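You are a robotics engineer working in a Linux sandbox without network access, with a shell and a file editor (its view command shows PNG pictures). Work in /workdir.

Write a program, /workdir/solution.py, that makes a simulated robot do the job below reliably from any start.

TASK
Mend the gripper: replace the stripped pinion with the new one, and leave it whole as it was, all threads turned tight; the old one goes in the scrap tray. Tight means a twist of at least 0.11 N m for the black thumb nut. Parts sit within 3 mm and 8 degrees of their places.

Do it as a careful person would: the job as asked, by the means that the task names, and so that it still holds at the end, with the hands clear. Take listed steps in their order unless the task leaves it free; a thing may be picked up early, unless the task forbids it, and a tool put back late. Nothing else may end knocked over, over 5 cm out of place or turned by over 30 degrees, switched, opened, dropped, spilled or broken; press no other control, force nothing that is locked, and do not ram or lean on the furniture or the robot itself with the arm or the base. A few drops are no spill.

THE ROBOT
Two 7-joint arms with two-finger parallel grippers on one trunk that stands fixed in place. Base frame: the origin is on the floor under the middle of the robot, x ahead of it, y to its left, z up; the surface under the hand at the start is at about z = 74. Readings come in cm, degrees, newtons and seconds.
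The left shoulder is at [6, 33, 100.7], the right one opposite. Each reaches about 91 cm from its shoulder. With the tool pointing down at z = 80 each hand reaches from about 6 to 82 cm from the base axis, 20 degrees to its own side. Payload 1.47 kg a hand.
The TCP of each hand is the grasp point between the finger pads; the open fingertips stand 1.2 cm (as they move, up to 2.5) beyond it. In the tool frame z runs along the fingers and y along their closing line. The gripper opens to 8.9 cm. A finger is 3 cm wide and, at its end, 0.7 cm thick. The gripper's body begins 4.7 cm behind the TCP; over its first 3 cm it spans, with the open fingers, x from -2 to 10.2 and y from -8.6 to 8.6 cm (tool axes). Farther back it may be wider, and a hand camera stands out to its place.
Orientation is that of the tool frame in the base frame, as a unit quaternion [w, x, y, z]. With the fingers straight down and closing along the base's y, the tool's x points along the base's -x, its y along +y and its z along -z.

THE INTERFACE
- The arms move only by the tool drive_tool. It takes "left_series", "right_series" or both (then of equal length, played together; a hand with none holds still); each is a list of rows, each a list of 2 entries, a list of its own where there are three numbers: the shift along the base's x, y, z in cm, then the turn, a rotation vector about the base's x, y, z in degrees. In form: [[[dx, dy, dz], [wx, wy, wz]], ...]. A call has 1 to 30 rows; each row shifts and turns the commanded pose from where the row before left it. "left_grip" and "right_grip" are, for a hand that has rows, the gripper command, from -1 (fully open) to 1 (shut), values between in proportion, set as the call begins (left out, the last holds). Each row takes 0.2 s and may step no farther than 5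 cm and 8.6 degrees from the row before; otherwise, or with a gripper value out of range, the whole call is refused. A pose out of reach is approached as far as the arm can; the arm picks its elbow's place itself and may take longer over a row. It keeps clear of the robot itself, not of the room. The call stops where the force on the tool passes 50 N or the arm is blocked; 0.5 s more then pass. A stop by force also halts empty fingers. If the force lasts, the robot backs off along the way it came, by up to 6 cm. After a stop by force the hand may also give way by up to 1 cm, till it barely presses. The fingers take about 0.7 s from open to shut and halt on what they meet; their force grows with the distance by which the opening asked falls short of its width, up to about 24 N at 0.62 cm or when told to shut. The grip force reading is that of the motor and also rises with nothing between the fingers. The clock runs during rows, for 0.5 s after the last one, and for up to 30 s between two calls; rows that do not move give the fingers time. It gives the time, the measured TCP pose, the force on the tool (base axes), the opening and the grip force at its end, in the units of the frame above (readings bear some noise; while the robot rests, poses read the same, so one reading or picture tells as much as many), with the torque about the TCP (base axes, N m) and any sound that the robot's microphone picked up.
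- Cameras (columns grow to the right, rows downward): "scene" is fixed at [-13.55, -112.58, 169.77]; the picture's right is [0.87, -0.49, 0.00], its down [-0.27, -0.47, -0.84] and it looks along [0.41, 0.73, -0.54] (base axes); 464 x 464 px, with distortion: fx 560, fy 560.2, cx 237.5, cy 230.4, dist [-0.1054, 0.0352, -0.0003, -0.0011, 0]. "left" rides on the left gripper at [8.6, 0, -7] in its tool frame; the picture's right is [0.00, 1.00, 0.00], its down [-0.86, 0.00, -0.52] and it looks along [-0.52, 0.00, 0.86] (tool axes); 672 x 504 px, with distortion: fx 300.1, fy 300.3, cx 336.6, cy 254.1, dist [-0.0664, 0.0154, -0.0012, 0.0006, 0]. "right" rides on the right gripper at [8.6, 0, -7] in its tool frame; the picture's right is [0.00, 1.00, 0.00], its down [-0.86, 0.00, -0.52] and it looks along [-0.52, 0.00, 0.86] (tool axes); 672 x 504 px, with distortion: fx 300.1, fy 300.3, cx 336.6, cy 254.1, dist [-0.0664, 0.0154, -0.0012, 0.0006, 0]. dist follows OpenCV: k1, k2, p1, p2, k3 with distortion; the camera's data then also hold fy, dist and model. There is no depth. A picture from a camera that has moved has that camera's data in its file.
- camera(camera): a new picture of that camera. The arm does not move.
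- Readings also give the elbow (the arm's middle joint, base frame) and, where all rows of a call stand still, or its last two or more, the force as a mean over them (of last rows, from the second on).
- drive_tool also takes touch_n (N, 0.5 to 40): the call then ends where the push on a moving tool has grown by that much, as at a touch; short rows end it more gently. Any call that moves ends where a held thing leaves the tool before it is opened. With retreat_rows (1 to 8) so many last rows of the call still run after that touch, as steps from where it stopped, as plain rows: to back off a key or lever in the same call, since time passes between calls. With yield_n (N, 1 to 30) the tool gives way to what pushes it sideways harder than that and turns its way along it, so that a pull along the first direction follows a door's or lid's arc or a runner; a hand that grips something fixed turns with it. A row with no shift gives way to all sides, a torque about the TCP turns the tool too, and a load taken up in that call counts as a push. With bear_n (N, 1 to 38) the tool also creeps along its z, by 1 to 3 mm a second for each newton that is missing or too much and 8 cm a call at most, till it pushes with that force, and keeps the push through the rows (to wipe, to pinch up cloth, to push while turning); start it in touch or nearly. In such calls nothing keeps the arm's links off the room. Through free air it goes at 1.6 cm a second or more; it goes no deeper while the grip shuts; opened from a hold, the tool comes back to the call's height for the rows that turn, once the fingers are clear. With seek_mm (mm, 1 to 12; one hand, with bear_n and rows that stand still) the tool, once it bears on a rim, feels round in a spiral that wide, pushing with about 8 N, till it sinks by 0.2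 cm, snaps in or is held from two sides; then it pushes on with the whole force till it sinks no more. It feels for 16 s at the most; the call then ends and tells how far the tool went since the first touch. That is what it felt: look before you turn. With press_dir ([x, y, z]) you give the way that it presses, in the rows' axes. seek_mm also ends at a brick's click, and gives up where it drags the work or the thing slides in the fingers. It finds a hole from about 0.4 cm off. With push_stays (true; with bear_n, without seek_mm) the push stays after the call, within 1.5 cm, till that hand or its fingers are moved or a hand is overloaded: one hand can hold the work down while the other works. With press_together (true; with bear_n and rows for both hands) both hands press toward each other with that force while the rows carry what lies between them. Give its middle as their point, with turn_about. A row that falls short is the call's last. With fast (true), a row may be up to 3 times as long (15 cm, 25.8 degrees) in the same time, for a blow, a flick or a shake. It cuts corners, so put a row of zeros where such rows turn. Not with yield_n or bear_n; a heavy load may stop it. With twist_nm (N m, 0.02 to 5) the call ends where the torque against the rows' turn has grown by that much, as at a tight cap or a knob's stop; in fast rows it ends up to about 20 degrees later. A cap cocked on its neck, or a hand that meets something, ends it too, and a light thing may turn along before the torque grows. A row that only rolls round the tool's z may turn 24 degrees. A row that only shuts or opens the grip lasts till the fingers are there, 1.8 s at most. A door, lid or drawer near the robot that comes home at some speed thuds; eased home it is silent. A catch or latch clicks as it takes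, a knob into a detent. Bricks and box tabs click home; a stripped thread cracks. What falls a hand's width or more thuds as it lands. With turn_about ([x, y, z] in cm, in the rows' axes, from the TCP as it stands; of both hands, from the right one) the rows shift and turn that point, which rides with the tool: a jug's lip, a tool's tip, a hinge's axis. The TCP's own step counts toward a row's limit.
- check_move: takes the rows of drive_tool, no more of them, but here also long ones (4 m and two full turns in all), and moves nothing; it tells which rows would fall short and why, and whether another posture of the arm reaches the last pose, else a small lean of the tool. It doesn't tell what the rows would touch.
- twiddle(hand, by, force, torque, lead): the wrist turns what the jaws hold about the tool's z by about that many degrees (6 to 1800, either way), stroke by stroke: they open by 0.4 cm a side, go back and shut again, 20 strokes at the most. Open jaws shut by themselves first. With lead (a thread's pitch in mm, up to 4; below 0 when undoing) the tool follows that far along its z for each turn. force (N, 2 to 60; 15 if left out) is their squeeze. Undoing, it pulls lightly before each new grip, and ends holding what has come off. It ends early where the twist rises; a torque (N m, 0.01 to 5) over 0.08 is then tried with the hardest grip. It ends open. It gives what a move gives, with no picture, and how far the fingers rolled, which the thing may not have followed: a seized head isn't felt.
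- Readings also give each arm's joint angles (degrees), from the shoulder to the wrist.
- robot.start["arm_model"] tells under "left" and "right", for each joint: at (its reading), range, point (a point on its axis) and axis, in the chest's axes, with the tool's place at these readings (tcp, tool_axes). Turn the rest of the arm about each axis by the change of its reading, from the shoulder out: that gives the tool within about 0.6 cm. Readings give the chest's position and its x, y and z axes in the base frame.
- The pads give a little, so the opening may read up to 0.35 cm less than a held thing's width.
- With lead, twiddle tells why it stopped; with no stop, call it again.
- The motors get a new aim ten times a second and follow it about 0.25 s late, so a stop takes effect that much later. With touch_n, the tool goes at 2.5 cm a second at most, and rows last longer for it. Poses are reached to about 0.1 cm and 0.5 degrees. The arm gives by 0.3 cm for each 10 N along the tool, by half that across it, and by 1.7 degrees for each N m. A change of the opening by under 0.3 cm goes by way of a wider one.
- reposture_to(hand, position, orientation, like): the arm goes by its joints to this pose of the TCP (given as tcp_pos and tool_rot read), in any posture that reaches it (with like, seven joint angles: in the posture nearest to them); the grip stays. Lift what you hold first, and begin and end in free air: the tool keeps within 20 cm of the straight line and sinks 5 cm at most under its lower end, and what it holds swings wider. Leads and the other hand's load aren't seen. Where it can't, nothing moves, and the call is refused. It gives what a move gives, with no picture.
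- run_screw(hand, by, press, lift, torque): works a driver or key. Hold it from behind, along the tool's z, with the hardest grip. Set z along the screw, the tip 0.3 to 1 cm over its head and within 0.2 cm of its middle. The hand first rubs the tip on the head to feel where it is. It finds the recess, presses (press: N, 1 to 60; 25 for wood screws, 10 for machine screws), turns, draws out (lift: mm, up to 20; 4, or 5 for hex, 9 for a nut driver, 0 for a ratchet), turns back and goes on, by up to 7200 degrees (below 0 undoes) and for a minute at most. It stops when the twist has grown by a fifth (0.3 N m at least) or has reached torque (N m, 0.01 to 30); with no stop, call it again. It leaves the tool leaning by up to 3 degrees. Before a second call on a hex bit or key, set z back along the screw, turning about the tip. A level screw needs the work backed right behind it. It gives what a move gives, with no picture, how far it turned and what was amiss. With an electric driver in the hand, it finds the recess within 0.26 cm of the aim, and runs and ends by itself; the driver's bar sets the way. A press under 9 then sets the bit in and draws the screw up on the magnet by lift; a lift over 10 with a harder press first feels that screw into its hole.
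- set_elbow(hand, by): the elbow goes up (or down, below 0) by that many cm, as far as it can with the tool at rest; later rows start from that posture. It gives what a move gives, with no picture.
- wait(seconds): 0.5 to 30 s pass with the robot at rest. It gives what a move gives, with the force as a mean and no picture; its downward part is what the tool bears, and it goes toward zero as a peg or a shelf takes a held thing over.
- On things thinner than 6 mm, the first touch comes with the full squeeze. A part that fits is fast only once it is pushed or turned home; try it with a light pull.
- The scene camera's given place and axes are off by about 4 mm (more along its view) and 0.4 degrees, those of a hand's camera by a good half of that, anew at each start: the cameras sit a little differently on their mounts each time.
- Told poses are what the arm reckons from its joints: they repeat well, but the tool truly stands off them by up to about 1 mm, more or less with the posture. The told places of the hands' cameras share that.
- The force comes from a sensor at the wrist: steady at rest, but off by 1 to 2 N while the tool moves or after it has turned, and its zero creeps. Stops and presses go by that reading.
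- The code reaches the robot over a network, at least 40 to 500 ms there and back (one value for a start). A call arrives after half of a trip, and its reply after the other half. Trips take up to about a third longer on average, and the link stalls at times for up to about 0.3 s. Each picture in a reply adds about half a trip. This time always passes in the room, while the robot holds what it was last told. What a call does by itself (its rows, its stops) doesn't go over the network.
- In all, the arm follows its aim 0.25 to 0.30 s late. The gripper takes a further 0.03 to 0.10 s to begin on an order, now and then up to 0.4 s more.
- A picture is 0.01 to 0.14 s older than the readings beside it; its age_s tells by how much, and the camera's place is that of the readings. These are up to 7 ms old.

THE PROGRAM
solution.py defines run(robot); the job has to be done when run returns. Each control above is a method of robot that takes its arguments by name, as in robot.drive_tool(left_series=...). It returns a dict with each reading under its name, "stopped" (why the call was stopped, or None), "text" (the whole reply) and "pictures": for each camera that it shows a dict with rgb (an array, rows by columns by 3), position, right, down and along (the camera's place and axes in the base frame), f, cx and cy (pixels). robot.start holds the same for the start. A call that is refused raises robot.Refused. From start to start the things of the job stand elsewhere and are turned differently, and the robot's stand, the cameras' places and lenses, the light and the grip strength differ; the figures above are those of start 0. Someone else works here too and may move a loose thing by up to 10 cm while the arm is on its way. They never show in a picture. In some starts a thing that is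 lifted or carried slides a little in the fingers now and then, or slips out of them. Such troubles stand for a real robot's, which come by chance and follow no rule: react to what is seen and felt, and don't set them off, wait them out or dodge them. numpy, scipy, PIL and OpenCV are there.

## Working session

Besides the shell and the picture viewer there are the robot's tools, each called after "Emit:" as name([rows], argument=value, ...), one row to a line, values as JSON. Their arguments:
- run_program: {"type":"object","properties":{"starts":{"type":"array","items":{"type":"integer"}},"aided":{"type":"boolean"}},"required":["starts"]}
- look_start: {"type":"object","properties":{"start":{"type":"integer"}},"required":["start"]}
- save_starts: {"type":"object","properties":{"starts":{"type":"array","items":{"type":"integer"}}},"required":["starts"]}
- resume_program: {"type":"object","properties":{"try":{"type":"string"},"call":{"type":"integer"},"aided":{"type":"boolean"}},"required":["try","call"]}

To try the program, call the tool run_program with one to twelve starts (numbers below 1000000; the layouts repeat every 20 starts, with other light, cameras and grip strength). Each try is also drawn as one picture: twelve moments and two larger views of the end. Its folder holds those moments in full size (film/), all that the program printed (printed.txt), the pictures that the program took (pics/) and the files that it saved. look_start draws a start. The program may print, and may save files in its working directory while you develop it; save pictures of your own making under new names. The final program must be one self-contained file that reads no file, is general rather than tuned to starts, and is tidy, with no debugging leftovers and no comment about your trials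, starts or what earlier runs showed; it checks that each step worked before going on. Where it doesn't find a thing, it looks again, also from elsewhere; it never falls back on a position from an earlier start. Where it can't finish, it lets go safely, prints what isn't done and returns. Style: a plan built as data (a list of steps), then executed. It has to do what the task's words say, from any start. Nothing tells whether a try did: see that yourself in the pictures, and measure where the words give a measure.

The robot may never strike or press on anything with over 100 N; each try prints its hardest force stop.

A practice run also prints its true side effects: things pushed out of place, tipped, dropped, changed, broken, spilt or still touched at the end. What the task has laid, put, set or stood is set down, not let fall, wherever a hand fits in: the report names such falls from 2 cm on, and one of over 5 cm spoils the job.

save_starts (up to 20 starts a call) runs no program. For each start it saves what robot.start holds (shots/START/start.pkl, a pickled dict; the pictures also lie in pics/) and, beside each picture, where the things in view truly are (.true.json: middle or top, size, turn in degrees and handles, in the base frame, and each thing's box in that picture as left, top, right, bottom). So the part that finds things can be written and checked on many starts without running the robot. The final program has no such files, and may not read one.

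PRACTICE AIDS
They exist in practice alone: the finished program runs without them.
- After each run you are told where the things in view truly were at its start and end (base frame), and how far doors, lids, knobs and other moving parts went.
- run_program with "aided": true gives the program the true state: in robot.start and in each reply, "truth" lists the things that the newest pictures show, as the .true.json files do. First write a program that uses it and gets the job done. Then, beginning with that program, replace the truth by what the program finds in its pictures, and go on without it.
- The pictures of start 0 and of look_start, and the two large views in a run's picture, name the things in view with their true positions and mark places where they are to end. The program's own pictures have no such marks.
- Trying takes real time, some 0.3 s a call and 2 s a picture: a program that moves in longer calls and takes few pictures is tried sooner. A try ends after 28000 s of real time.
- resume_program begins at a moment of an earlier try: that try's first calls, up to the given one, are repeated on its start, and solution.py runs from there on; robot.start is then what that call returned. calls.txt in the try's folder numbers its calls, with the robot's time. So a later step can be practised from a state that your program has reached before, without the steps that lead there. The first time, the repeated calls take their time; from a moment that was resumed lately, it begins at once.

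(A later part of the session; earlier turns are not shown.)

```bash
cd /workdir && cat src/c_vision.py && cat geomfit_shapes.py
```

```text
# ---------------------------------------------------------------- fitting shapes to pictures


class Thing:
    """A shape and its pose, which is relative to the parent if it has one."""

    def __init__(self, name, shape, local=None, parent=None):
        self.name, self.shape, self.local, self.parent = name, shape, local, parent

    @property
    def pose(self):
        return self.local if self.parent is None else self.parent.pose @ self.local

    @property
    def at(self):
        return self.pose[:3, 3].copy()

    def put(self, T, parent=None):
        self.parent = parent
        self.local = T.copy() if parent is None else inverse(parent.pose) @ T


class View:
    """A picture. `mount.local` corrects the camera's told pose; `blockers` stand in the way."""

    def __init__(self, picture, mount=None, blockers=()):
        self.mount = mount or Thing("mount", None, np.eye(4))
        self.blockers = list(blockers)
        self.told = np.eye(4)
        axes = np.array([picture["right"], picture["down"], picture["along"]], float).T
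        self.told[:3, :3] = Rotation.from_matrix(axes).as_matrix()
        self.told[:3, 3] = picture["position"]
        self.focal = np.array([picture["f"], picture.get("fy", picture["f"])], float)
        self.centre = np.array([picture["cx"], picture["cy"]], float)
        self.dist = np.array(picture.get("dist", np.zeros(5)), float)
        self.rgb = cv2.GaussianBlur(np.asarray(picture["rgb"], np.float32), (0, 0), 0.6)
        self.slopes = [cv2.Sobel(self.rgb, -1, dx, 1 - dx, scale=1 / 8) for dx in (1, 0)]
        brightness = cv2.blur(self.rgb.mean(axis=2), (5, 5))
        grain = np.median(length(self.slopes[0][::4, ::4]))
        self.faint = (1.2 * grain + 0.3 + 0.015 * brightness).astype(np.float32)

    @property
    def pose(self):
        return self.told @ self.mount.local

    def project(self, points):
        q = carry(inverse(self.pose), points)
        x, y = (np.clip(q[..., i] / np.maximum(q[..., 2], 0.1), -3, 3) for i in (0, 1))
        k1, k2, p1, p2, k3 = self.dist
        r2 = x * x + y * y
        gain = 1 + r2 * (k1 + r2 * (k2 + r2 * k3))
        bent = np.stack([x * gain + 2 * p1 * x * y + p2 * (r2 + 2 * x * x),
                         y * gain + p1 * (r2 + 2 * y * y) + 2 * p2 * x * y], axis=-1)
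        return bent * self.focal + self.centre

    def inside(self, pixels):
        return np.all((pixels > 4) & (pixels < np.array(self.rgb.shape[1::-1]) - 5), axis=-1)

    @staticmethod
    def sample(image, pixels):
        return cv2.remap(image, pixels.astype(np.float32), None, cv2.INTER_LINEAR,
                         borderMode=cv2.BORDER_REPLICATE)

    def contrast(self, pixels, normals):
        """The strength of edges with these normals, in units of the faintest one that counts."""
        gx, gy = (self.sample(slope, pixels) for slope in self.slopes)
        nx, ny = normals[..., :1], normals[..., 1:]
        across, along = length(gx * nx + gy * ny), length(gy * nx - gx * ny)
        return np.maximum(across - along, 0) / self.sample(self.faint, pixels)

    def sees(self, points, things=()):
        seen = self.inside(self.project(points))
        for thing in [*things, *self.blockers]:
            back = inverse(thing.pose)
            seen[seen] = ~thing.shape.hides(carry(back, self.pose[:3, 3]), carry(back, points[seen]))
        return seen

    def edges(self, thing, scene=()):
        """The thing's edge points that show, with their pixels and their normals in the picture."""
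        T, s = thing.pose, thing.shape.samples
        sight = carry(inverse(T), self.pose[:3, 3]) - s[:, :3]
        front1, front2 = (np.sum(sight * s[:, i:i + 3], axis=1) > 0 for i in (6, 9))
        s = s[(front1 != front2) | (front1 & (s[:, 12] > 0))]
        s = s[self.sees(carry(T, s[:, :3]), {thing, *scene})]
        points = carry(T, s[:, :3])
        pixels = self.project(points)
        tangents = self.project(carry(T, s[:, :3] + 0.01 * s[:, 3:6])) - pixels
        return points, pixels, tangents[:, ::-1] * [1, -1] / (length(tangents)[:, None] + 1e-9)

    def match(self, pixels, normals, reach):
        """How far along each normal the likeliest edge lies (pixels), and how sure it is."""
        steps = np.arange(-reach - 0.5, reach + 0.75, 0.5)
        lines = pixels[:, None] + steps[:, None] * normals[:, None]
        sideways = (normals[:, ::-1] * [1, -1])[:, None]
        g = np.mean([self.contrast(lines + k * sideways, normals[:, None]) for k in (-1, 0, 1)], axis=0)
        g = cv2.GaussianBlur(g, (5, 1), 0.8, borderType=cv2.BORDER_REPLICATE)
        before, here, after = g[:, :-2], g[:, 1:-1], g[:, 2:]
        merit = np.where((here > before) & (here >= after) & (here > 0.6), np.sqrt(here), 0)
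        best = np.argmax(merit * np.exp(-(steps[1:-1] / reach) ** 2), axis=1)
        b, h, a, m = (v[np.arange(len(best)), best] for v in (before, here, after, merit))
        offset = steps[1:-1][best] + np.clip(0.25 * (a - b) / (2 * h - a - b + 1e-6), -0.25, 0.25)
        return offset, (m > 0) * h ** 2 / (h ** 2 + 2)

    def support(self, thing, scene=()):
        """The share of the thing's edges that the picture bears out."""
        _, pixels, normals = self.edges(thing, scene)
        if len(pixels) < 8:
            return 0.0
        offset, sure = self.match(pixels, normals, 1.5)
        return float(np.mean(np.minimum(2 * sure, 1) * np.exp(-(offset / 1.2) ** 4)))

    def sweep(self, thing, poses, shifts, scene=()):
        """Put the thing at the best of the poses, each tried with every shift. Gives its score."""
        best = (0.0, thing.pose)
        for T in poses:
            thing.put(T, thing.parent)
            points, _, normals = self.edges(thing, scene)
            if len(points) < 8:
                continue
            thin = slice(None, None, 1 + len(points) // 160)
            pixels = self.project(points[thin] + shifts[:, None])
            g = self.contrast(pixels, normals[thin]) * self.inside(pixels)
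            scores = np.sum(g / (g + 2), axis=1) / (g.shape[1] + 5)
            if scores.max() > best[0]:
                best = (float(scores.max()), pose(shifts[scores.argmax()]) @ T)
        thing.put(best[1], thing.parent)
        return best[0]


def grid(reach, step, axes=((1, 0, 0), (0, 1, 0))):
    ticks = np.arange(-round(reach / step), round(reach / step) + 1) * step
    return np.stack(np.meshgrid(*[ticks] * len(axes)), axis=-1).reshape(-1, len(axes)) @ np.array(axes, float)


def refine(views, free, shown, scene=(), reaches=(3, 2, 1.5, 1.5)):
    """Adjust poses till the edges of the things `shown` lie on those in the pictures.

    `free` maps each thing (or camera mount) that may move to its leeway: three shifts and
    three turns in its own frame."""
    column = {thing: 6 * i for i, thing in enumerate(free)}
    stiffness = 1 / np.maximum(np.concatenate(list(free.values())), 1e-4) ** 2
    moved = np.zeros(len(stiffness))
    for reach in reaches:
        rows, offsets, weights = [], [], []
        for view, thing in [(v, t) for v in views for t in shown]:
            points, pixels, normals = view.edges(thing, [*shown, *scene])
            if not len(points):
                continue
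            pull = np.stack([np.sum((view.project(points + e) - pixels) * normals, axis=1) * 100
                             for e in 0.01 * np.eye(3)], axis=1)
            J = np.zeros((len(points), len(moved)))
            for mover, frame, sign in ((thing, thing, 1), (thing.parent, thing.parent, 1), (view.mount, view, -1)):
                if mover in column:
                    own = sign * pull @ frame.pose[:3, :3]
                    twist = np.radians(np.cross(carry(inverse(frame.pose), points), own))
                    J[:, column[mover]:column[mover] + 6] = np.c_[own, twist]
            offset, sure = view.match(pixels, normals, reach)
            rows.append(J)
            offsets.append(offset)
            weights.append(sure)
        if not rows:
            return
        J, offset, sure = np.vstack(rows), np.concatenate(offsets), np.concatenate(weights)
        step = np.zeros(len(moved))
        for scale in reach * np.array([1, 0.6, 0.4, 0.3, 0.3]):
            w = sure / (1 + ((offset - J @ step) / scale) ** 2)
            step = np.linalg.solve((J.T * w) @ J + np.diag(stiffness), (J.T * w) @ offset - stiffness * moved)
        moved += step
        for thing, i in column.items():
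            thing.local = thing.local @ nudge(step[i:i + 6])


D=dict(dx=3.5,dy=6.0,dr=.8,dz0=3.8,dz1=5.1,bx=3.1,by=4.5,bz=.4,px=2.62,py=5.2,kx=1.4,ky=4.0,sx=2.3,sy=4.8,sr=.24,sz=6.05,
 gx=1.1,gy0=1.85,gy1=3.65,gz=4.6,
 cx=2.9,cy=6.0,cr=.6,rx=1.6,ry0=1.35,ry1=2.05,rz=1.5,ch=.8,lx0=1.8,lx1=2.55,ly0=2.0,ly1=4.75,sh=.28,
 nr=.79,nh=.33,nz=1.2,hr=.75,hb=.33,hz=2.4,pr=1.15,pz=.8,
 qx=.3,qy=.5,qz=2.4,ax0=-.5,ax1=.4,ay0=-5.3,ay1=.8,az=.85,
 fx0=-.9,fx1=2.9,fy=.9,fz=1.4,fb0=-.6,fb1=.9,ft1=0.,ftz=6.6,ft2=-.3,fh=6.8,fpx=.8,fpy=-.9,fpz0=3.7,fpz1=6.7,fw=.9)
D.update(bx=3.6,by=4.5,dr=.6,cr=.55,rx=1.5,ry0=1.3,ry1=2.0,rz=1.45,lx0=1.7,lx1=2.5,ly0=2.05,gy0=1.95,gy1=3.75,qx=.34,qz=2.33,ax0=-.43,ax1=.48,ay0=-5.2,ay1=1.0,px=2.64,py=5.23,fz=1.36)
def shapes(D):
    class d: pass
    for k,v in D.items(): setattr(d,k,v)
    S={}
    s=S['body']=Shape(.3)
    s.prism(rounded(d.bx,d.by,.6),0,d.bz)
    s.prism(box(-2,2,-3.3,3.3),.4,3.8,edges='')
    s.prism(rounded(d.dx,d.dy,d.dr),d.dz0,d.dz1,solid=False)
    s.prism(rounded(d.dx,d.dy,d.dr),d.dz0,4.2,edges='')
    half=np.array([[d.px,-d.ky],[d.px,d.py],[-d.kx,d.py],[-d.kx,d.ky]])
    s.outline(np.vstack([half,-half]),d.dz1)
    for k in (1,-1):
        for b in (box(d.px,d.dx,-5.4,5.4),box(-2.9,2.9,d.py,d.dy),box(-2.9,-d.kx,d.ky,5.6)): s.prism(k*b,4.1,d.dz1,edges='')
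        s.prism(k*circle(d.sr,-d.sx,d.sy,12),d.dz1,d.sz,edges='side')
        s.outline(k*box(-d.gx,d.gx,d.gy0,d.gy1),d.gz)
    s=S['cover']=Shape()
    s.prism(rounded(d.cx,d.cy,d.cr),0,.3)
    s.outline(circle(d.ch),.3)
    for k in (1,-1):
        s.prism(k*box(-d.rx,d.rx,d.ry0,d.ry1),.3,d.rz)
        s.outline(k*box(d.lx0,d.lx1,d.ly0,d.ly1),.3)
        s.outline(k*circle(d.sh,-d.sx,d.sy,12),.3)
    s=S['nut']=Shape(.2)
    s.prism(circle(d.nr),0,d.nz);s.outline(circle(d.nh,corners=16),d.nz)
    s=S['pinion']=Shape(.2)
    s.prism(circle(d.hr),d.pz,d.hz);s.outline(circle(d.hb,corners=16),d.hz)
    s.prism(circle(d.pr),0,d.pz,edges='')
    s=S['rack']=Shape(.2)
    s.prism(box(-d.qx,d.qx,-d.qy,d.qy),d.az,d.qz)
    s.prism(box(d.ax0,d.ax1,d.ay0,d.ay1),0,d.az,edges='top')
    s=S['finger']=Shape()
    s.prism(box(d.fx0,d.fx1,-d.fy,d.fy),0,d.fz)
    s.prism(np.array([[d.fb0,d.fz],[d.fb1,d.fz],[d.ft1,d.ftz],[d.ft2,d.fh],[d.fb0,d.fh]]),-d.fw,d.fw,axes=(1,2,0))
    s.prism(box(-d.fpx,d.fpx,d.fpy,d.fb0),d.fpz0,d.fpz1)
    return S
```

```bash
cd /workdir && cat lib0.py && cat cam.py && cat last.sh && cat mont.py && cat solution.py
```

```text
import numpy as np, cv2, pickle, json
from scipy.spatial.transform import Rotation as Rot
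DOWN=Rot.from_quat([0,1,0,0])
Z=np.zeros(3)
def q2r(q): return Rot.from_quat([q[1],q[2],q[3],q[0]])
def ori(yaw=0,pitch=0):
    return Rot.from_euler('z',yaw,degrees=True)*Rot.from_euler('y',pitch,degrees=True)*DOWN
def gcmd(gap): return 1-2*gap/8.9
def tiplen(gap): return np.sqrt(5.5**2-((gap-1.78)/2)**2)-3.0
def tr(o,*names):
    for t in o['truth']:
        if any(n in t['name'] for n in names) and 'centre' in t: P('     ',t['name'],t['centre'],t['yaw'],t['tilt'],t['foot_top_z'])
def P(*a):
    with open('log.txt','a') as f: print(*a,file=f)
def extra(o):
    return ' | '.join(l for l in o['text'].split('\n') if not l.startswith(('left_','right_','chest','clock','left joints','right joints','stops so')))
class Arm:
    def __init__(s,robot,hand,yaw=None):
        s.r=robot;s.h=hand;s.upd(robot.start);s.n=0;s.sync()
        e=(s.R*DOWN.inv()).as_euler('ZYX',degrees=True);s.pitch=e[1]
        j=s.o[hand+'_joint angles'][6];g=(j+150)*(1 if hand=='left' else -1)
        s.yaw=e[0]+360*round((g-e[0])/360)
    def sync(s): s.c=s.p.copy();s.C=s.R
    def upd(s,o):
        s.o=o;s.p=np.array(o[s.h+'_tcp_pos'],float);s.R=q2r(o[s.h+'_tool_rot']);s.F=np.array(o[s.h+'_force']);s.gap=o[s.h+'_finger_gap'];return o
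    def drive(s,rows,grip=None,**k):
        a={s.h+'_series':[[list(map(float,d)),list(map(float,w))] for d,w in rows]}
        if grip is not None:a[s.h+'_grip']=float(grip)
        o=s.upd(s.r.drive_tool(**a,**k))
        tot=np.sum([d for d,w in rows],axis=0)
        if o['stopped'] and "row's line" in o['stopped'] and np.linalg.norm(tot)>0:
            u=tot/np.linalg.norm(tot);s.c=s.c+u*((s.p-s.c)@u)
        elif o['stopped'] or 'bear_n' in k or 'yield_n' in k: s.sync()
        else:
            s.c=s.c+tot
            for d,w in rows:s.C=Rot.from_rotvec(w,degrees=True)*s.C
        return o
    def go(s,p,yaw=None,pitch=None,step=4,grip=None,**k):
        yaw=s.yaw if yaw is None else yaw;pitch=s.pitch if pitch is None else pitch
        d=np.array(p,float)-s.c
        n=int(max(1,np.ceil(np.linalg.norm(d)/step),np.ceil(np.hypot(yaw-s.yaw,pitch-s.pitch)/7.5)))
        Rs=[s.C]+[ori(s.yaw+(yaw-s.yaw)*t,s.pitch+(pitch-s.pitch)*t) for t in np.arange(1,n+1)/n]
        rows=[(d/n,(b*a.inv()).as_rotvec(degrees=True)) for a,b in zip(Rs,Rs[1:])]
        s.yaw,s.pitch=yaw,pitch
        for i in range(0,n,30):
            o=s.drive(rows[i:i+30],grip,**k)
            if o['stopped']:
                if 'touch_n' not in k:P('STOP',o['stopped']);raise SystemError('stop')
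                break
            if extra(o):P('  note',extra(o))
        return o
    def grip(s,gap): return s.drive([(Z,Z)],gcmd(gap))
    def pic(s,name='p',cam=None):
        o=s.r.camera(camera=cam or s.h)
        pickle.dump(o,open(name+'.pkl','wb'))
        return o
    def show(s,t=''):
        o=s.o;h=s.h
        P(h[0],t,o['clock'],'p',o[h+'_tcp_pos'],np.round((s.R*DOWN.inv()).as_euler('ZYX',degrees=True),1).tolist(),'F',o[h+'_force'],'T',o[h+'_torque'],'gap',o[h+'_finger_gap'],o[h+'_grip_force'],'j7',o[h+'_joint angles'][6],extra(o)[:400])
    def view(s,target,dist,yaw,pitch):
        R=ori(yaw,pitch)
        cam=np.array(target,float)-dist*R.apply([-0.517,0,0.856])
        return s.go(cam-R.apply([8.6,0,-7]),yaw,pitch)
def roll(A,deg,grip=None,step=23.5,**k):
    n=int(np.ceil(abs(deg)/step));ax=-A.C.apply([0,0,1])
    o=A.drive([(Z,ax*deg/n)]*n,grip,**k);A.yaw+=deg;return o
def true(o,name,near):
    c=[t for t in o['truth'] if name in t['name'] and 'centre' in t]
    return np.array(min(c,key=lambda t:np.linalg.norm(np.array(t['centre'][:2])-near[:2]))['centre'])
def hold(A,s,b,along=2.7):
    tip=np.array([b[0],b[1]+s*along,78.9]);u=ori(270*s,-33).apply([0,0,1])
    A.go(tip-u*(tiplen(7.2)+6),270*s,-33,grip=-1)
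    A.go(tip-u*tiplen(7.2),step=.5,touch_n=5);A.show()
    A.grip(0);A.drive([([0,0,-.2],Z)]);A.show('held')
def unhold(A,s):
    A.grip(8.9);u=A.C.apply([0,0,1]);A.go(A.c-8*u);A.go(A.c+[0,8*s,5],pitch=0)
import numpy as np, cv2, json, pickle
class Cam:
    def __init__(s,d,rgb=None):
        s.c=np.array(d['position'],float);R=np.array([d['right'],d['down'],d['along']],float)
        u,_,v=np.linalg.svd(R);s.R=u@v
        s.K=np.array([[d['f'],0,d['cx']],[0,d.get('fy',d['f']),d['cy']],[0,0,1.]]);s.dist=np.array(d['dist'],float)
        s.rgb=d.get('rgb',rgb)
    def proj(s,P):
        P=np.asarray(P,float);q=(P-s.c)@s.R.T
        x=q[...,0]/q[...,2];y=q[...,1]/q[...,2];r2=x*x+y*y;k1,k2,p1,p2,k3=s.dist
        g=1+r2*(k1+r2*(k2+r2*k3))
        return np.stack([s.K[0,0]*(x*g+2*p1*x*y+p2*(r2+2*x*x))+s.K[0,2],s.K[1,1]*(y*g+p1*(r2+2*y*y)+2*p2*x*y)+s.K[1,2]],-1)
    def ray(s,uv):
        n=cv2.undistortPoints(np.array(uv,float).reshape(-1,1,2),s.K,s.dist).reshape(-1,2)
        return np.c_[n,np.ones(len(n))]@s.R
    def hit(s,uv,z):
        r=s.ray(uv);return s.c+r*((z-s.c[2])/r[:,2:3])
    def plane(s,o,ex,ey,hw,hh,ppc,grid=True,gain=1):
        a,b=np.meshgrid((np.arange(int(2*hw*ppc))-hw*ppc)/ppc,(np.arange(int(2*hh*ppc))-hh*ppc)/ppc)
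        P=np.array(o,float)+a[...,None]*np.array(ex,float)+b[...,None]*np.array(ey,float)
        m=s.proj(P).astype(np.float32)
        im=cv2.remap(np.ascontiguousarray(s.rgb[...,::-1]),m,None,cv2.INTER_CUBIC)
        if gain!=1: im=(255*(im/255.)**(1/gain)).astype(np.uint8)
        if grid:
            ov=im.copy()
            for k in range(-int(hw),int(hw)+1):
                x=int((k+hw)*ppc);cv2.line(ov,(x,0),(x,im.shape[0]),(0,255,255),1);cv2.putText(im,str(k),(x+2,12),0,.45,(0,255,255));cv2.putText(ov,str(k),(x+2,12),0,.45,(0,255,255))
            for k in range(-int(hh),int(hh)+1):
                y=int((k+hh)*ppc);cv2.line(ov,(0,y),(im.shape[1],y),(0,255,255),1);cv2.putText(im,str(k),(2,y-2),0,.45,(0,255,255));cv2.putText(ov,str(k),(2,y-2),0,.45,(0,255,255))
            im=cv2.addWeighted(im,.7,ov,.3,0)
        return im
    def top(s,o,hw,hh,ppc,**k): return s.plane(o,[0,-1,0],[-1,0,0],hw,hh,ppc,**k)
def load(f):
    f=f.replace('.png','')
    return Cam(json.load(open(f+'.json')),cv2.imread(f+'.png')[...,::-1])
def lp(f):
    o=pickle.load(open(f+'.pkl','rb'));return Cam(list(o['pictures'].values())[0])
def raw(f): return np.ascontiguousarray(lp(f).rgb[::-1,::-1,::-1])
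#!/bin/bash
# usage: last.sh "names" cols scale
d=$(ls -d runs/*|tail -1); echo $d; cat $d/log.txt | grep -v -e ^right_ -e ^left_ -e ^chest; tail -1 $d/calls.txt
[ -n "$1" ] && python3 -c "
from cam import *;from mont import *;import os
d='$d/'
mont([raw(d+n) for n in '$1'.split() if os.path.exists(d+n+'.pkl')],'v/a.png',${2:-3},${3:-.8})"
date
import cv2,numpy as np,sys
def mont(files,out,cols=4,scale=1.0):
    ims=[cv2.imread(f) if isinstance(f,str) else f for f in files]
    ims=[cv2.resize(i,None,fx=scale,fy=scale,interpolation=cv2.INTER_AREA if scale<1 else cv2.INTER_CUBIC) for i in ims]
    h=max(i.shape[0] for i in ims);w=max(i.shape[1] for i in ims)
    rows=(len(ims)+cols-1)//cols
    M=np.zeros((rows*h,cols*w,3),np.uint8)
    for k,i in enumerate(ims):
        r,c=divmod(k,cols);M[r*h:r*h+i.shape[0],c*w:c*w+i.shape[1]]=i
    cv2.imwrite(out,M)
import numpy as np, cv2, pickle, json
from scipy.spatial.transform import Rotation as Rot
DOWN=Rot.from_quat([0,1,0,0])
Z=np.zeros(3)
def q2r(q): return Rot.from_quat([q[1],q[2],q[3],q[0]])
def ori(yaw=0,pitch=0):
    return Rot.from_euler('z',yaw,degrees=True)*Rot.from_euler('y',pitch,degrees=True)*DOWN
def gcmd(gap): return 1-2*gap/8.9
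def tiplen(gap): return np.sqrt(5.5**2-((gap-1.78)/2)**2)-3.0
def tr(o,*names):
    for t in o['truth']:
        if any(n in t['name'] for n in names) and 'centre' in t: P('     ',t['name'],t['centre'],t['yaw'],t['tilt'],t['foot_top_z'])
def P(*a):
    with open('log.txt','a') as f: print(*a,file=f)
def extra(o):
    return ' | '.join(l for l in o['text'].split('\n') if not l.startswith(('left_','right_','chest','clock','left joints','right joints','stops so')))
class Arm:
    def __init__(s,robot,hand,yaw=None):
        s.r=robot;s.h=hand;s.upd(robot.start);s.n=0;s.sync()
        e=(s.R*DOWN.inv()).as_euler('ZYX',degrees=True);s.pitch=e[1]
        j=s.o[hand+'_joint angles'][6];g=(j+150)*(1 if hand=='left' else -1)
        s.yaw=e[0]+360*round((g-e[0])/360)
    def sync(s): s.c=s.p.copy();s.C=s.R
    def upd(s,o):
        s.o=o;s.p=np.array(o[s.h+'_tcp_pos'],float);s.R=q2r(o[s.h+'_tool_rot']);s.F=np.array(o[s.h+'_force']);s.gap=o[s.h+'_finger_gap'];return o
    def drive(s,rows,grip=None,**k):
        a={s.h+'_series':[[list(map(float,d)),list(map(float,w))] for d,w in rows]}
        if grip is not None:a[s.h+'_grip']=float(grip)
        o=s.upd(s.r.drive_tool(**a,**k))
        tot=np.sum([d for d,w in rows],axis=0)
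        if o['stopped'] and "row's line" in o['stopped'] and np.linalg.norm(tot)>0:
            u=tot/np.linalg.norm(tot);s.c=s.c+u*((s.p-s.c)@u)
        elif o['stopped'] or 'bear_n' in k or 'yield_n' in k: s.sync()
        else:
            s.c=s.c+tot
            for d,w in rows:s.C=Rot.from_rotvec(w,degrees=True)*s.C
        return o
    def go(s,p,yaw=None,pitch=None,step=4,grip=None,**k):
        yaw=s.yaw if yaw is None else yaw;pitch=s.pitch if pitch is None else pitch
        d=np.array(p,float)-s.c
        n=int(max(1,np.ceil(np.linalg.norm(d)/step),np.ceil(np.hypot(yaw-s.yaw,pitch-s.pitch)/7.5)))
        Rs=[s.C]+[ori(s.yaw+(yaw-s.yaw)*t,s.pitch+(pitch-s.pitch)*t) for t in np.arange(1,n+1)/n]
        rows=[(d/n,(b*a.inv()).as_rotvec(degrees=True)) for a,b in zip(Rs,Rs[1:])]
        s.yaw,s.pitch=yaw,pitch
        for i in range(0,n,30):
            o=s.drive(rows[i:i+30],grip,**k)
            if o['stopped']:
                if 'touch_n' not in k:P('STOP',o['stopped']);raise SystemError('stop')
                break
            if extra(o):P('  note',extra(o))
        return o
    def grip(s,gap): return s.drive([(Z,Z)],gcmd(gap))
    def pic(s,name='p',cam=None):
        o=s.r.camera(camera=cam or s.h)
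        pickle.dump(o,open(name+'.pkl','wb'))
        return o
    def show(s,t=''):
        o=s.o;h=s.h
        P(h[0],t,o['clock'],'p',o[h+'_tcp_pos'],np.round((s.R*DOWN.inv()).as_euler('ZYX',degrees=True),1).tolist(),'F',o[h+'_force'],'T',o[h+'_torque'],'gap',o[h+'_finger_gap'],o[h+'_grip_force'],'j7',o[h+'_joint angles'][6],extra(o)[:400])
    def view(s,target,dist,yaw,pitch):
        R=ori(yaw,pitch)
        cam=np.array(target,float)-dist*R.apply([-0.517,0,0.856])
        return s.go(cam-R.apply([8.6,0,-7]),yaw,pitch)
def roll(A,deg,grip=None,step=23.5,**k):
    n=int(np.ceil(abs(deg)/step));ax=-A.C.apply([0,0,1])
    o=A.drive([(Z,ax*deg/n)]*n,grip,**k);A.yaw+=deg;return o
def true(o,name,near):
    c=[t for t in o['truth'] if name in t['name'] and 'centre' in t]
    return np.array(min(c,key=lambda t:np.linalg.norm(np.array(t['centre'][:2])-near[:2]))['centre'])
def hold(A,s,b,along=2.7):
    tip=np.array([b[0],b[1]+s*along,78.9]);u=ori(270*s,-33).apply([0,0,1])
    A.go(tip-u*(tiplen(7.2)+6),270*s,-33,grip=-1)
    A.go(tip-u*tiplen(7.2),step=.5,touch_n=5);A.show()
    A.grip(0);A.drive([([0,0,-.2],Z)]);A.show('held')
def unhold(A,s):
    A.grip(8.9);u=A.C.apply([0,0,1]);A.go(A.c-8*u);A.go(A.c+[0,8*s,5],pitch=0)
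def run(robot):
    L=Arm(robot,'left');R=Arm(robot,'right')
    b=true(robot.start,'body',[48,8])
    R.go([38,b[1]-30,100])
    for A,s in((L,1),(R,-1)):
        for k in range(4):
            A.go([b[0],b[1],90.5],90*k*s,0);o=A.pic(f'{A.h}{k}');pickle.dump(A.o,open(f'{A.h}{k}_o.pkl','wb'))
        A.go([b[0]-2,b[1]+7*s,88]);o=A.pic(f'{A.h}4');pickle.dump(A.o,open(f'{A.h}4_o.pkl','wb'))
        if s>0:A.go([38,b[1]+30,100])
```

```bash
cd /workdir && cat geomfit.py; ls runs runs/*; cat shots/0/pics/*scene*.true.json | head -150
```

```text
import pickle,glob,json,sys,time
exec(open('src/a_geom.py').read());exec(open('src/c_vision.py').read());exec(open('geomfit_shapes.py').read())
from mont import mont
def pic(f): return list(pickle.load(open(f+'.pkl','rb'))['pictures'].values())[0]
def draw(v,things,scene=(),sc=3,pad=15):
    im=cv2.resize(np.clip(255*(v.rgb[...,::-1]/255)**.8,0,255).astype(np.uint8),None,fx=sc,fy=sc,interpolation=cv2.INTER_CUBIC);al=[]
    for t in things:
        _,px,n=v.edges(t,[*things,*scene])
        if not len(px):continue
        off,s=v.match(px,n,1.5);al.append(px)
        for p,o,w in zip(px,off,s): cv2.circle(im,tuple(np.round((p+.5)*sc-.5).astype(int)),1,(0,255,0) if w>.2 and abs(o)<.7 else (0,0,255),-1)
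    if not al: return im[::-sc,::-sc]
    al=np.vstack(al);a=np.maximum(al.min(0)-pad,0).astype(int)*sc;b=(al.max(0)+pad).astype(int)*sc
    return im[a[1]:b[1],a[0]:b[0]][::-1,::-1]
if __name__=='__main__':
  S=shapes(D);sets=[]
  def mk(name,local,parent=None): return Thing(name,S[name],local,parent)
  for st in (1,5,8,11,16,17):
    for h in ('left','right'):
        d=f'runs/008_start{st}/';m=Thing('m',None,np.eye(4))
        V=[View(pic(d+f'{h}{k}'),m) for k in range(5)]
        b=[t for t in pickle.load(open(d+'left0.pkl','rb'))['truth'] if 'body' in t['name']][0]['centre']
        B=mk('body',pose([b[0],b[1],74.8]))
        T=[B,mk('cover',pose([0,0,5.1]),B),mk('pinion',pose([0,0,4.2]),B)]
        free={m:[.3]*3+[.4]*3,B:[.1,.1,.05,.2,.2,.3],T[1]:[.02,.02,.01,0,0,.2],T[2]:[.03,.03,.02,0,0,0]}
        for k in (0,180):
            T.append(mk('nut',pose(yaw=k)@pose([-2.3,4.8,5.4]),B));free[T[-1]]=[.02,.02,0,0,0,0]
            T.append(mk('finger',pose(yaw=k)@pose([-.1,3.4,5.45],pitch=-3),B));free[T[-1]]=[.1,.1,.05,1,1,1]
        refine(V,{m:free[m]},T,reaches=(12,10,8,6,5,4,3,3))
        m.lens=Thing('l',None,np.eye(4));free[m.lens]=np.array([3,3,3,0,0,0])*float(sys.argv[1])
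        sets.append([f'{st}{h}',[(V,T)],free,m])
        if st==8 and h=='right':
            d='runs/007_start8/'
            B=mk('body',pose([48,7.7,74.8]));T=[B,mk('pinion',pose([0,0,4.2]),B),mk('rack',pose([2.1,3.13,4.2]),B),mk('rack',pose([-2.1,-3.1,4.2],180),B)]
            free.update({B:[.1,.1,.05,.2,.2,1],T[1]:[.03,.03,.02,0,0,0],T[2]:[.1,.2,.01,0,0,1],T[3]:[.1,.2,.01,0,0,1]})
            sets[-1][1].append(([View(pic(d+f'i{k}'),m) for k in range(4)],T))
            C=mk('cover',pose([33.9,-14.2,74.8]));free[C]=[.2,.2,.05,.2,.2,1];sets[-1][1].append(([View(pic(d+'c4'),m)],[C]))
            B=mk('body',pose([48,7.95,74.8]));T=[B,mk('pinion',pose([0,0,4.2]),B),mk('rack',pose([2.1,3.13,4.2]),B),mk('rack',pose([-2.1,-3.1,4.2],180),B),mk('cover',pose([0,0,5.1]),B),mk('nut',pose([2.3,-4.8,5.86]),B)]
            free.update({B:[.1,.1,.05,.2,.2,1],T[1]:[.03,.03,.02,0,0,0],T[2]:[.1,.2,.01,0,0,1],T[3]:[.1,.2,.01,0,0,1],T[4]:[.03,.03,.01,0,0,.3],T[5]:[.1,.1,.1,3,3,0]})
            sets[-1][1].append(([View(pic(d+f'c{k}'),m) for k in range(2)],T))
  keys=list(D);D0=dict(D)
  allfree={}
  for s in sets: allfree.update(s[2])
  col={t:len(keys)+6*i for i,t in enumerate(allfree)}
  stiff=1/np.maximum(np.r_[np.full(len(keys),.15),np.concatenate(list(allfree.values()))],1e-4)**2
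  stiff[keys.index('dz1')]=1e8
  moved=np.zeros(len(stiff))
  for reach in (4,3,3,2,2,1.5,1.5,1.5):
    S=shapes(D);dS=[shapes({**D,k:D[k]+1e-5}) for k in keys]
    G={n:np.stack([(x[n].samples[:,:3]-S[n].samples[:,:3])/1e-5 if x[n].samples.shape==S[n].samples.shape else 0*S[n].samples[:,:3] for x in dS],-1) for n in S}
    from scipy.spatial import cKDTree;import scipy.sparse as sp
    K={n:cKDTree(S[n].samples[:,:3]) for n in S}
    rows=[];O=[];W=[]
    for _,groups,free,m in sets:
      for V,T in groups:
        for t in T:t.shape=S[t.name]
        for v in V:
            if not hasattr(v,'f0'):v.f0=v.focal.copy();v.c0=v.centre.copy()
            v.focal=v.f0+m.lens.local[0,3];v.centre=v.c0+m.lens.local[1:3,3]
            for t in T:
                P,px,n=v.edges(t,T)
                if not len(P):continue
                pull=np.stack([np.sum((v.project(P+e)-px)*n,1)*100 for e in .01*np.eye(3)],1)
                J=np.zeros((len(P),len(stiff)))
                for mv,fr,sg in((t,t,1),(t.parent,t.parent,1),(m,v,-1)):
                    if mv in col:
                        own=sg*pull@fr.pose[:3,:3];J[:,col[mv]:col[mv]+6]=np.c_[own,np.radians(np.cross(carry(inverse(fr.pose),P),own))]
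                J[:,col[m.lens]:col[m.lens]+3]=np.c_[np.sum((px-v.centre)*n,1)/300,n]
                idx=K[t.name].query(carry(inverse(t.pose),P))[1]
                J[:,:len(keys)]=np.einsum('ni,nik->nk',pull@t.pose[:3,:3],G[t.name][idx])
                o,w=v.match(px,n,reach);rows.append(sp.csr_matrix(J));O.append(o);W.append(w)
    J=sp.vstack(rows);o=np.concatenate(O);su=np.concatenate(W);step=0*moved
    for sc in reach*np.array([1,.6,.4,.3,.3]):
        w=su/(1+((o-J@step)/sc)**2);A=J.T@sp.diags(w)
        step=np.linalg.solve((A@J).toarray()+np.diag(stiff),A@o-stiff*moved)
    moved+=step
    for i,k in enumerate(keys):D[k]+=step[i]
    for t,i in col.items():t.local=t.local@nudge(step[i:i+6])
    print(reach,np.median(np.abs(o-J@step)[su>.3]))
  print({k:round(float(v),3) for k,v in D.items()})
  np.set_printoptions(precision=2,suppress=True,linewidth=200)
  six=lambda T:np.r_[T[:3,3],Rotation.from_matrix(T[:3,:3]).as_euler('xyz',degrees=True)]
  for n,g,f,m in sets: print(n,six(m.local),six(g[0][1][0].local),m.lens.local[:3,3],g[0][0][0].f0,g[0][0][0].c0)
  pickle.dump({n:m.local for n,g,f,m in sets},open('mounts.pkl','wb'))
  g=[s for s in sets if s[0]=='8right'][0][1]
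  for V,T in g[1:]:
    for t in T:print(t.name,six(t.local))
  mont([draw(V[k],T) for (V,T),k in((g[0],0),(g[0],1),(g[1],1),(g[1],3),(g[2],0),(g[3],1))],'v/a.png',3,.85)
runs:
002_start0
003_start0
004_start8
005_start8
006_start8
007_start8
008_start1
008_start11
008_start16
008_start17
008_start5
008_start8

runs/002_start0:
a0.pkl
a1.pkl
a2.pkl
b0.pkl
b1.pkl
b2.pkl
b3.pkl
c0.pkl
c1.pkl
c2.pkl
calls.txt
d0.pkl
film
film.png
pics
printed.txt
sheet0.pkl
sheet1.pkl
sheet2.pkl
solution.py

runs/003_start0:
calls.txt
film
film.png
p.pkl
pics
printed.txt
solution.py

runs/004_start8:
calls.txt
film
film.png
h0.pkl
h1.pkl
h2.pkl
log.txt
pics
printed.txt
s0.pkl
s1.pkl
s2.pkl
s3.pkl
s4.pkl
solution.py

runs/005_start8:
calls.txt
film
film.png
g0.pkl
g1.pkl
g2.pkl
g3.pkl
g4.pkl
log.txt
n0.pkl
n1.pkl
n2.pkl
n3.pkl
pics
printed.txt
solution.py

runs/006_start8:
calls.txt
film
film.png
log.txt
n0.pkl
n1.pkl
n2.pkl
pics
printed.txt
solution.py

runs/007_start8:
c0.pkl
c1.pkl
c2.pkl
c3.pkl
c4.pkl
calls.txt
film
film.png
i0.pkl
i1.pkl
i2.pkl
i3.pkl
i4.pkl
i5.pkl
log.txt
m0.pkl
m1.pkl
m2.pkl
m3.pkl
m4.pkl
m5.pkl
m6.pkl
m7.pkl
pics
printed.txt
solution.py

runs/008_start1:
calls.txt
film
film.png
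left0.pkl
left0_o.pkl
left1.pkl
left1_o.pkl
left2.pkl
left2_o.pkl
left3.pkl
left3_o.pkl
left4.pkl
left4_o.pkl
pics
printed.txt
right0.pkl
right0_o.pkl
right1.pkl
right1_o.pkl
right2.pkl
right2_o.pkl
right3.pkl
right3_o.pkl
right4.pkl
right4_o.pkl
solution.py

runs/008_start11:
calls.txt
film
film.png
left0.pkl
left0_o.pkl
left1.pkl
left1_o.pkl
left2.pkl
left2_o.pkl
left3.pkl
left3_o.pkl
left4.pkl
left4_o.pkl
pics
printed.txt
right0.pkl
right0_o.pkl
right1.pkl
right1_o.pkl
right2.pkl
right2_o.pkl
right3.pkl
right3_o.pkl
right4.pkl
right4_o.pkl
solution.py

runs/008_start16:
calls.txt
film
film.png
left0.pkl
left0_o.pkl
left1.pkl
left1_o.pkl
left2.pkl
left2_o.pkl
left3.pkl
left3_o.pkl
left4.pkl
left4_o.pkl
pics
printed.txt
right0.pkl
right0_o.pkl
right1.pkl
right1_o.pkl
right2.pkl
right2_o.pkl
right3.pkl
right3_o.pkl
right4.pkl
right4_o.pkl
solution.py

runs/008_start17:
calls.txt
film
film.png
left0.pkl
left0_o.pkl
left1.pkl
left1_o.pkl
left2.pkl
left2_o.pkl
left3.pkl
left3_o.pkl
left4.pkl
left4_o.pkl
pics
printed.txt
right0.pkl
right0_o.pkl
right1.pkl
right1_o.pkl
right2.pkl
right2_o.pkl
right3.pkl
right3_o.pkl
right4.pkl
right4_o.pkl
solution.py

runs/008_start5:
calls.txt
film
film.png
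left0.pkl
left0_o.pkl
left1.pkl
left1_o.pkl
left2.pkl
left2_o.pkl
left3.pkl
left3_o.pkl
left4.pkl
left4_o.pkl
pics
printed.txt
right0.pkl
right0_o.pkl
right1.pkl
right1_o.pkl
right2.pkl
right2_o.pkl
right3.pkl
right3_o.pkl
right4.pkl
right4_o.pkl
solution.py

runs/008_start8:
calls.txt
film
film.png
left0.pkl
left0_o.pkl
left1.pkl
left1_o.pkl
left2.pkl
left2_o.pkl
left3.pkl
left3_o.pkl
left4.pkl
left4_o.pkl
pics
printed.txt
right0.pkl
right0_o.pkl
right1.pkl
right1_o.pkl
right2.pkl
right2_o.pkl
right3.pkl
right3_o.pkl
right4.pkl
right4_o.pkl
solution.py
{"time_s": 0.0, "things": [{"name": "new pinion", "centre": [55.7, 26.4, 76.0], "size": [3.1, 3.2, 2.4], "yaw": 147.0, "tilt": 0, "foot_top_z": [74.8, 77.2], "box": [209, 212, 217, 221]}, {"name": "grey gear cover", "centre": [48.0, 8.0, 80.6], "size": [12.0, 5.8, 1.5], "yaw": -90.0, "tilt": 0, "foot_top_z": [79.9, 81.4], "box": [200, 230, 235, 253]}, {"name": "white toothed rack", "centre": [46.2, 6.7, 80.2], "size": [6.2, 1.4, 2.4], "yaw": -90.0, "tilt": 3, "foot_top_z": [79.0, 81.5]}, {"name": "white toothed rack", "centre": [49.8, 9.3, 80.2], "size": [6.2, 1.4, 2.4], "yaw": 90.0, "tilt": 3, "foot_top_z": [79.0, 81.5]}, {"name": "orange gripper finger", "centre": [47.3, 4.6, 83.7], "size": [1.8, 3.8, 6.8], "yaw": -90.0, "tilt": 3, "foot_top_z": [80.2, 87.2], "box": [213, 223, 227, 248]}, {"name": "black thumb nut", "centre": [50.3, 3.2, 80.8], "size": [1.6, 1.6, 1.2], "yaw": -90.0, "tilt": 0, "foot_top_z": [80.2, 81.4], "box": [229, 240, 235, 247]}, {"name": "orange gripper finger", "centre": [48.7, 11.4, 83.7], "size": [1.8, 3.8, 6.8], "yaw": 90.0, "tilt": 3, "foot_top_z": [80.2, 87.2], "box": [207, 213, 220, 235]}, {"name": "black thumb nut", "centre": [45.7, 12.8, 80.8], "size": [1.6, 1.6, 1.2], "yaw": -90.0, "tilt":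 0, "foot_top_z": [80.2, 81.4], "box": [200, 229, 205, 235]}, {"name": "stripped pinion", "centre": [48.0, 7.9, 80.2], "size": [2.8, 3.2, 2.4], "yaw": -90.0, "tilt": 0, "foot_top_z": [79.0, 81.4]}, {"name": "scrap tray", "top": [46.5, -14.5, 75.2], "size": [10.4, 7.4], "yaw": -90.0}, {"name": "scrap tray", "centre": [46.5, -14.5, 75.9], "size": [11.0, 8.0, 2.2], "yaw": -90.0, "tilt": 0, "foot_top_z": [74.8, 77.0], "box": [230, 277, 274, 313]}, {"name": "teal gripper body", "centre": [48.0, 8.0, 77.8], "size": [12.0, 7.2, 6.1], "yaw": -90.0, "tilt": 0, "foot_top_z": [74.8, 80.9], "box": [198, 233, 237, 266]}, {"name": "grey work mat", "centre": [44.5, 8.0, 74.9], "size": [68.0, 34.0, 1.8], "yaw": -90.0, "tilt": 0, "foot_top_z": [74.0, 75.8], "box": [114, 195, 322, 352]}]}
```

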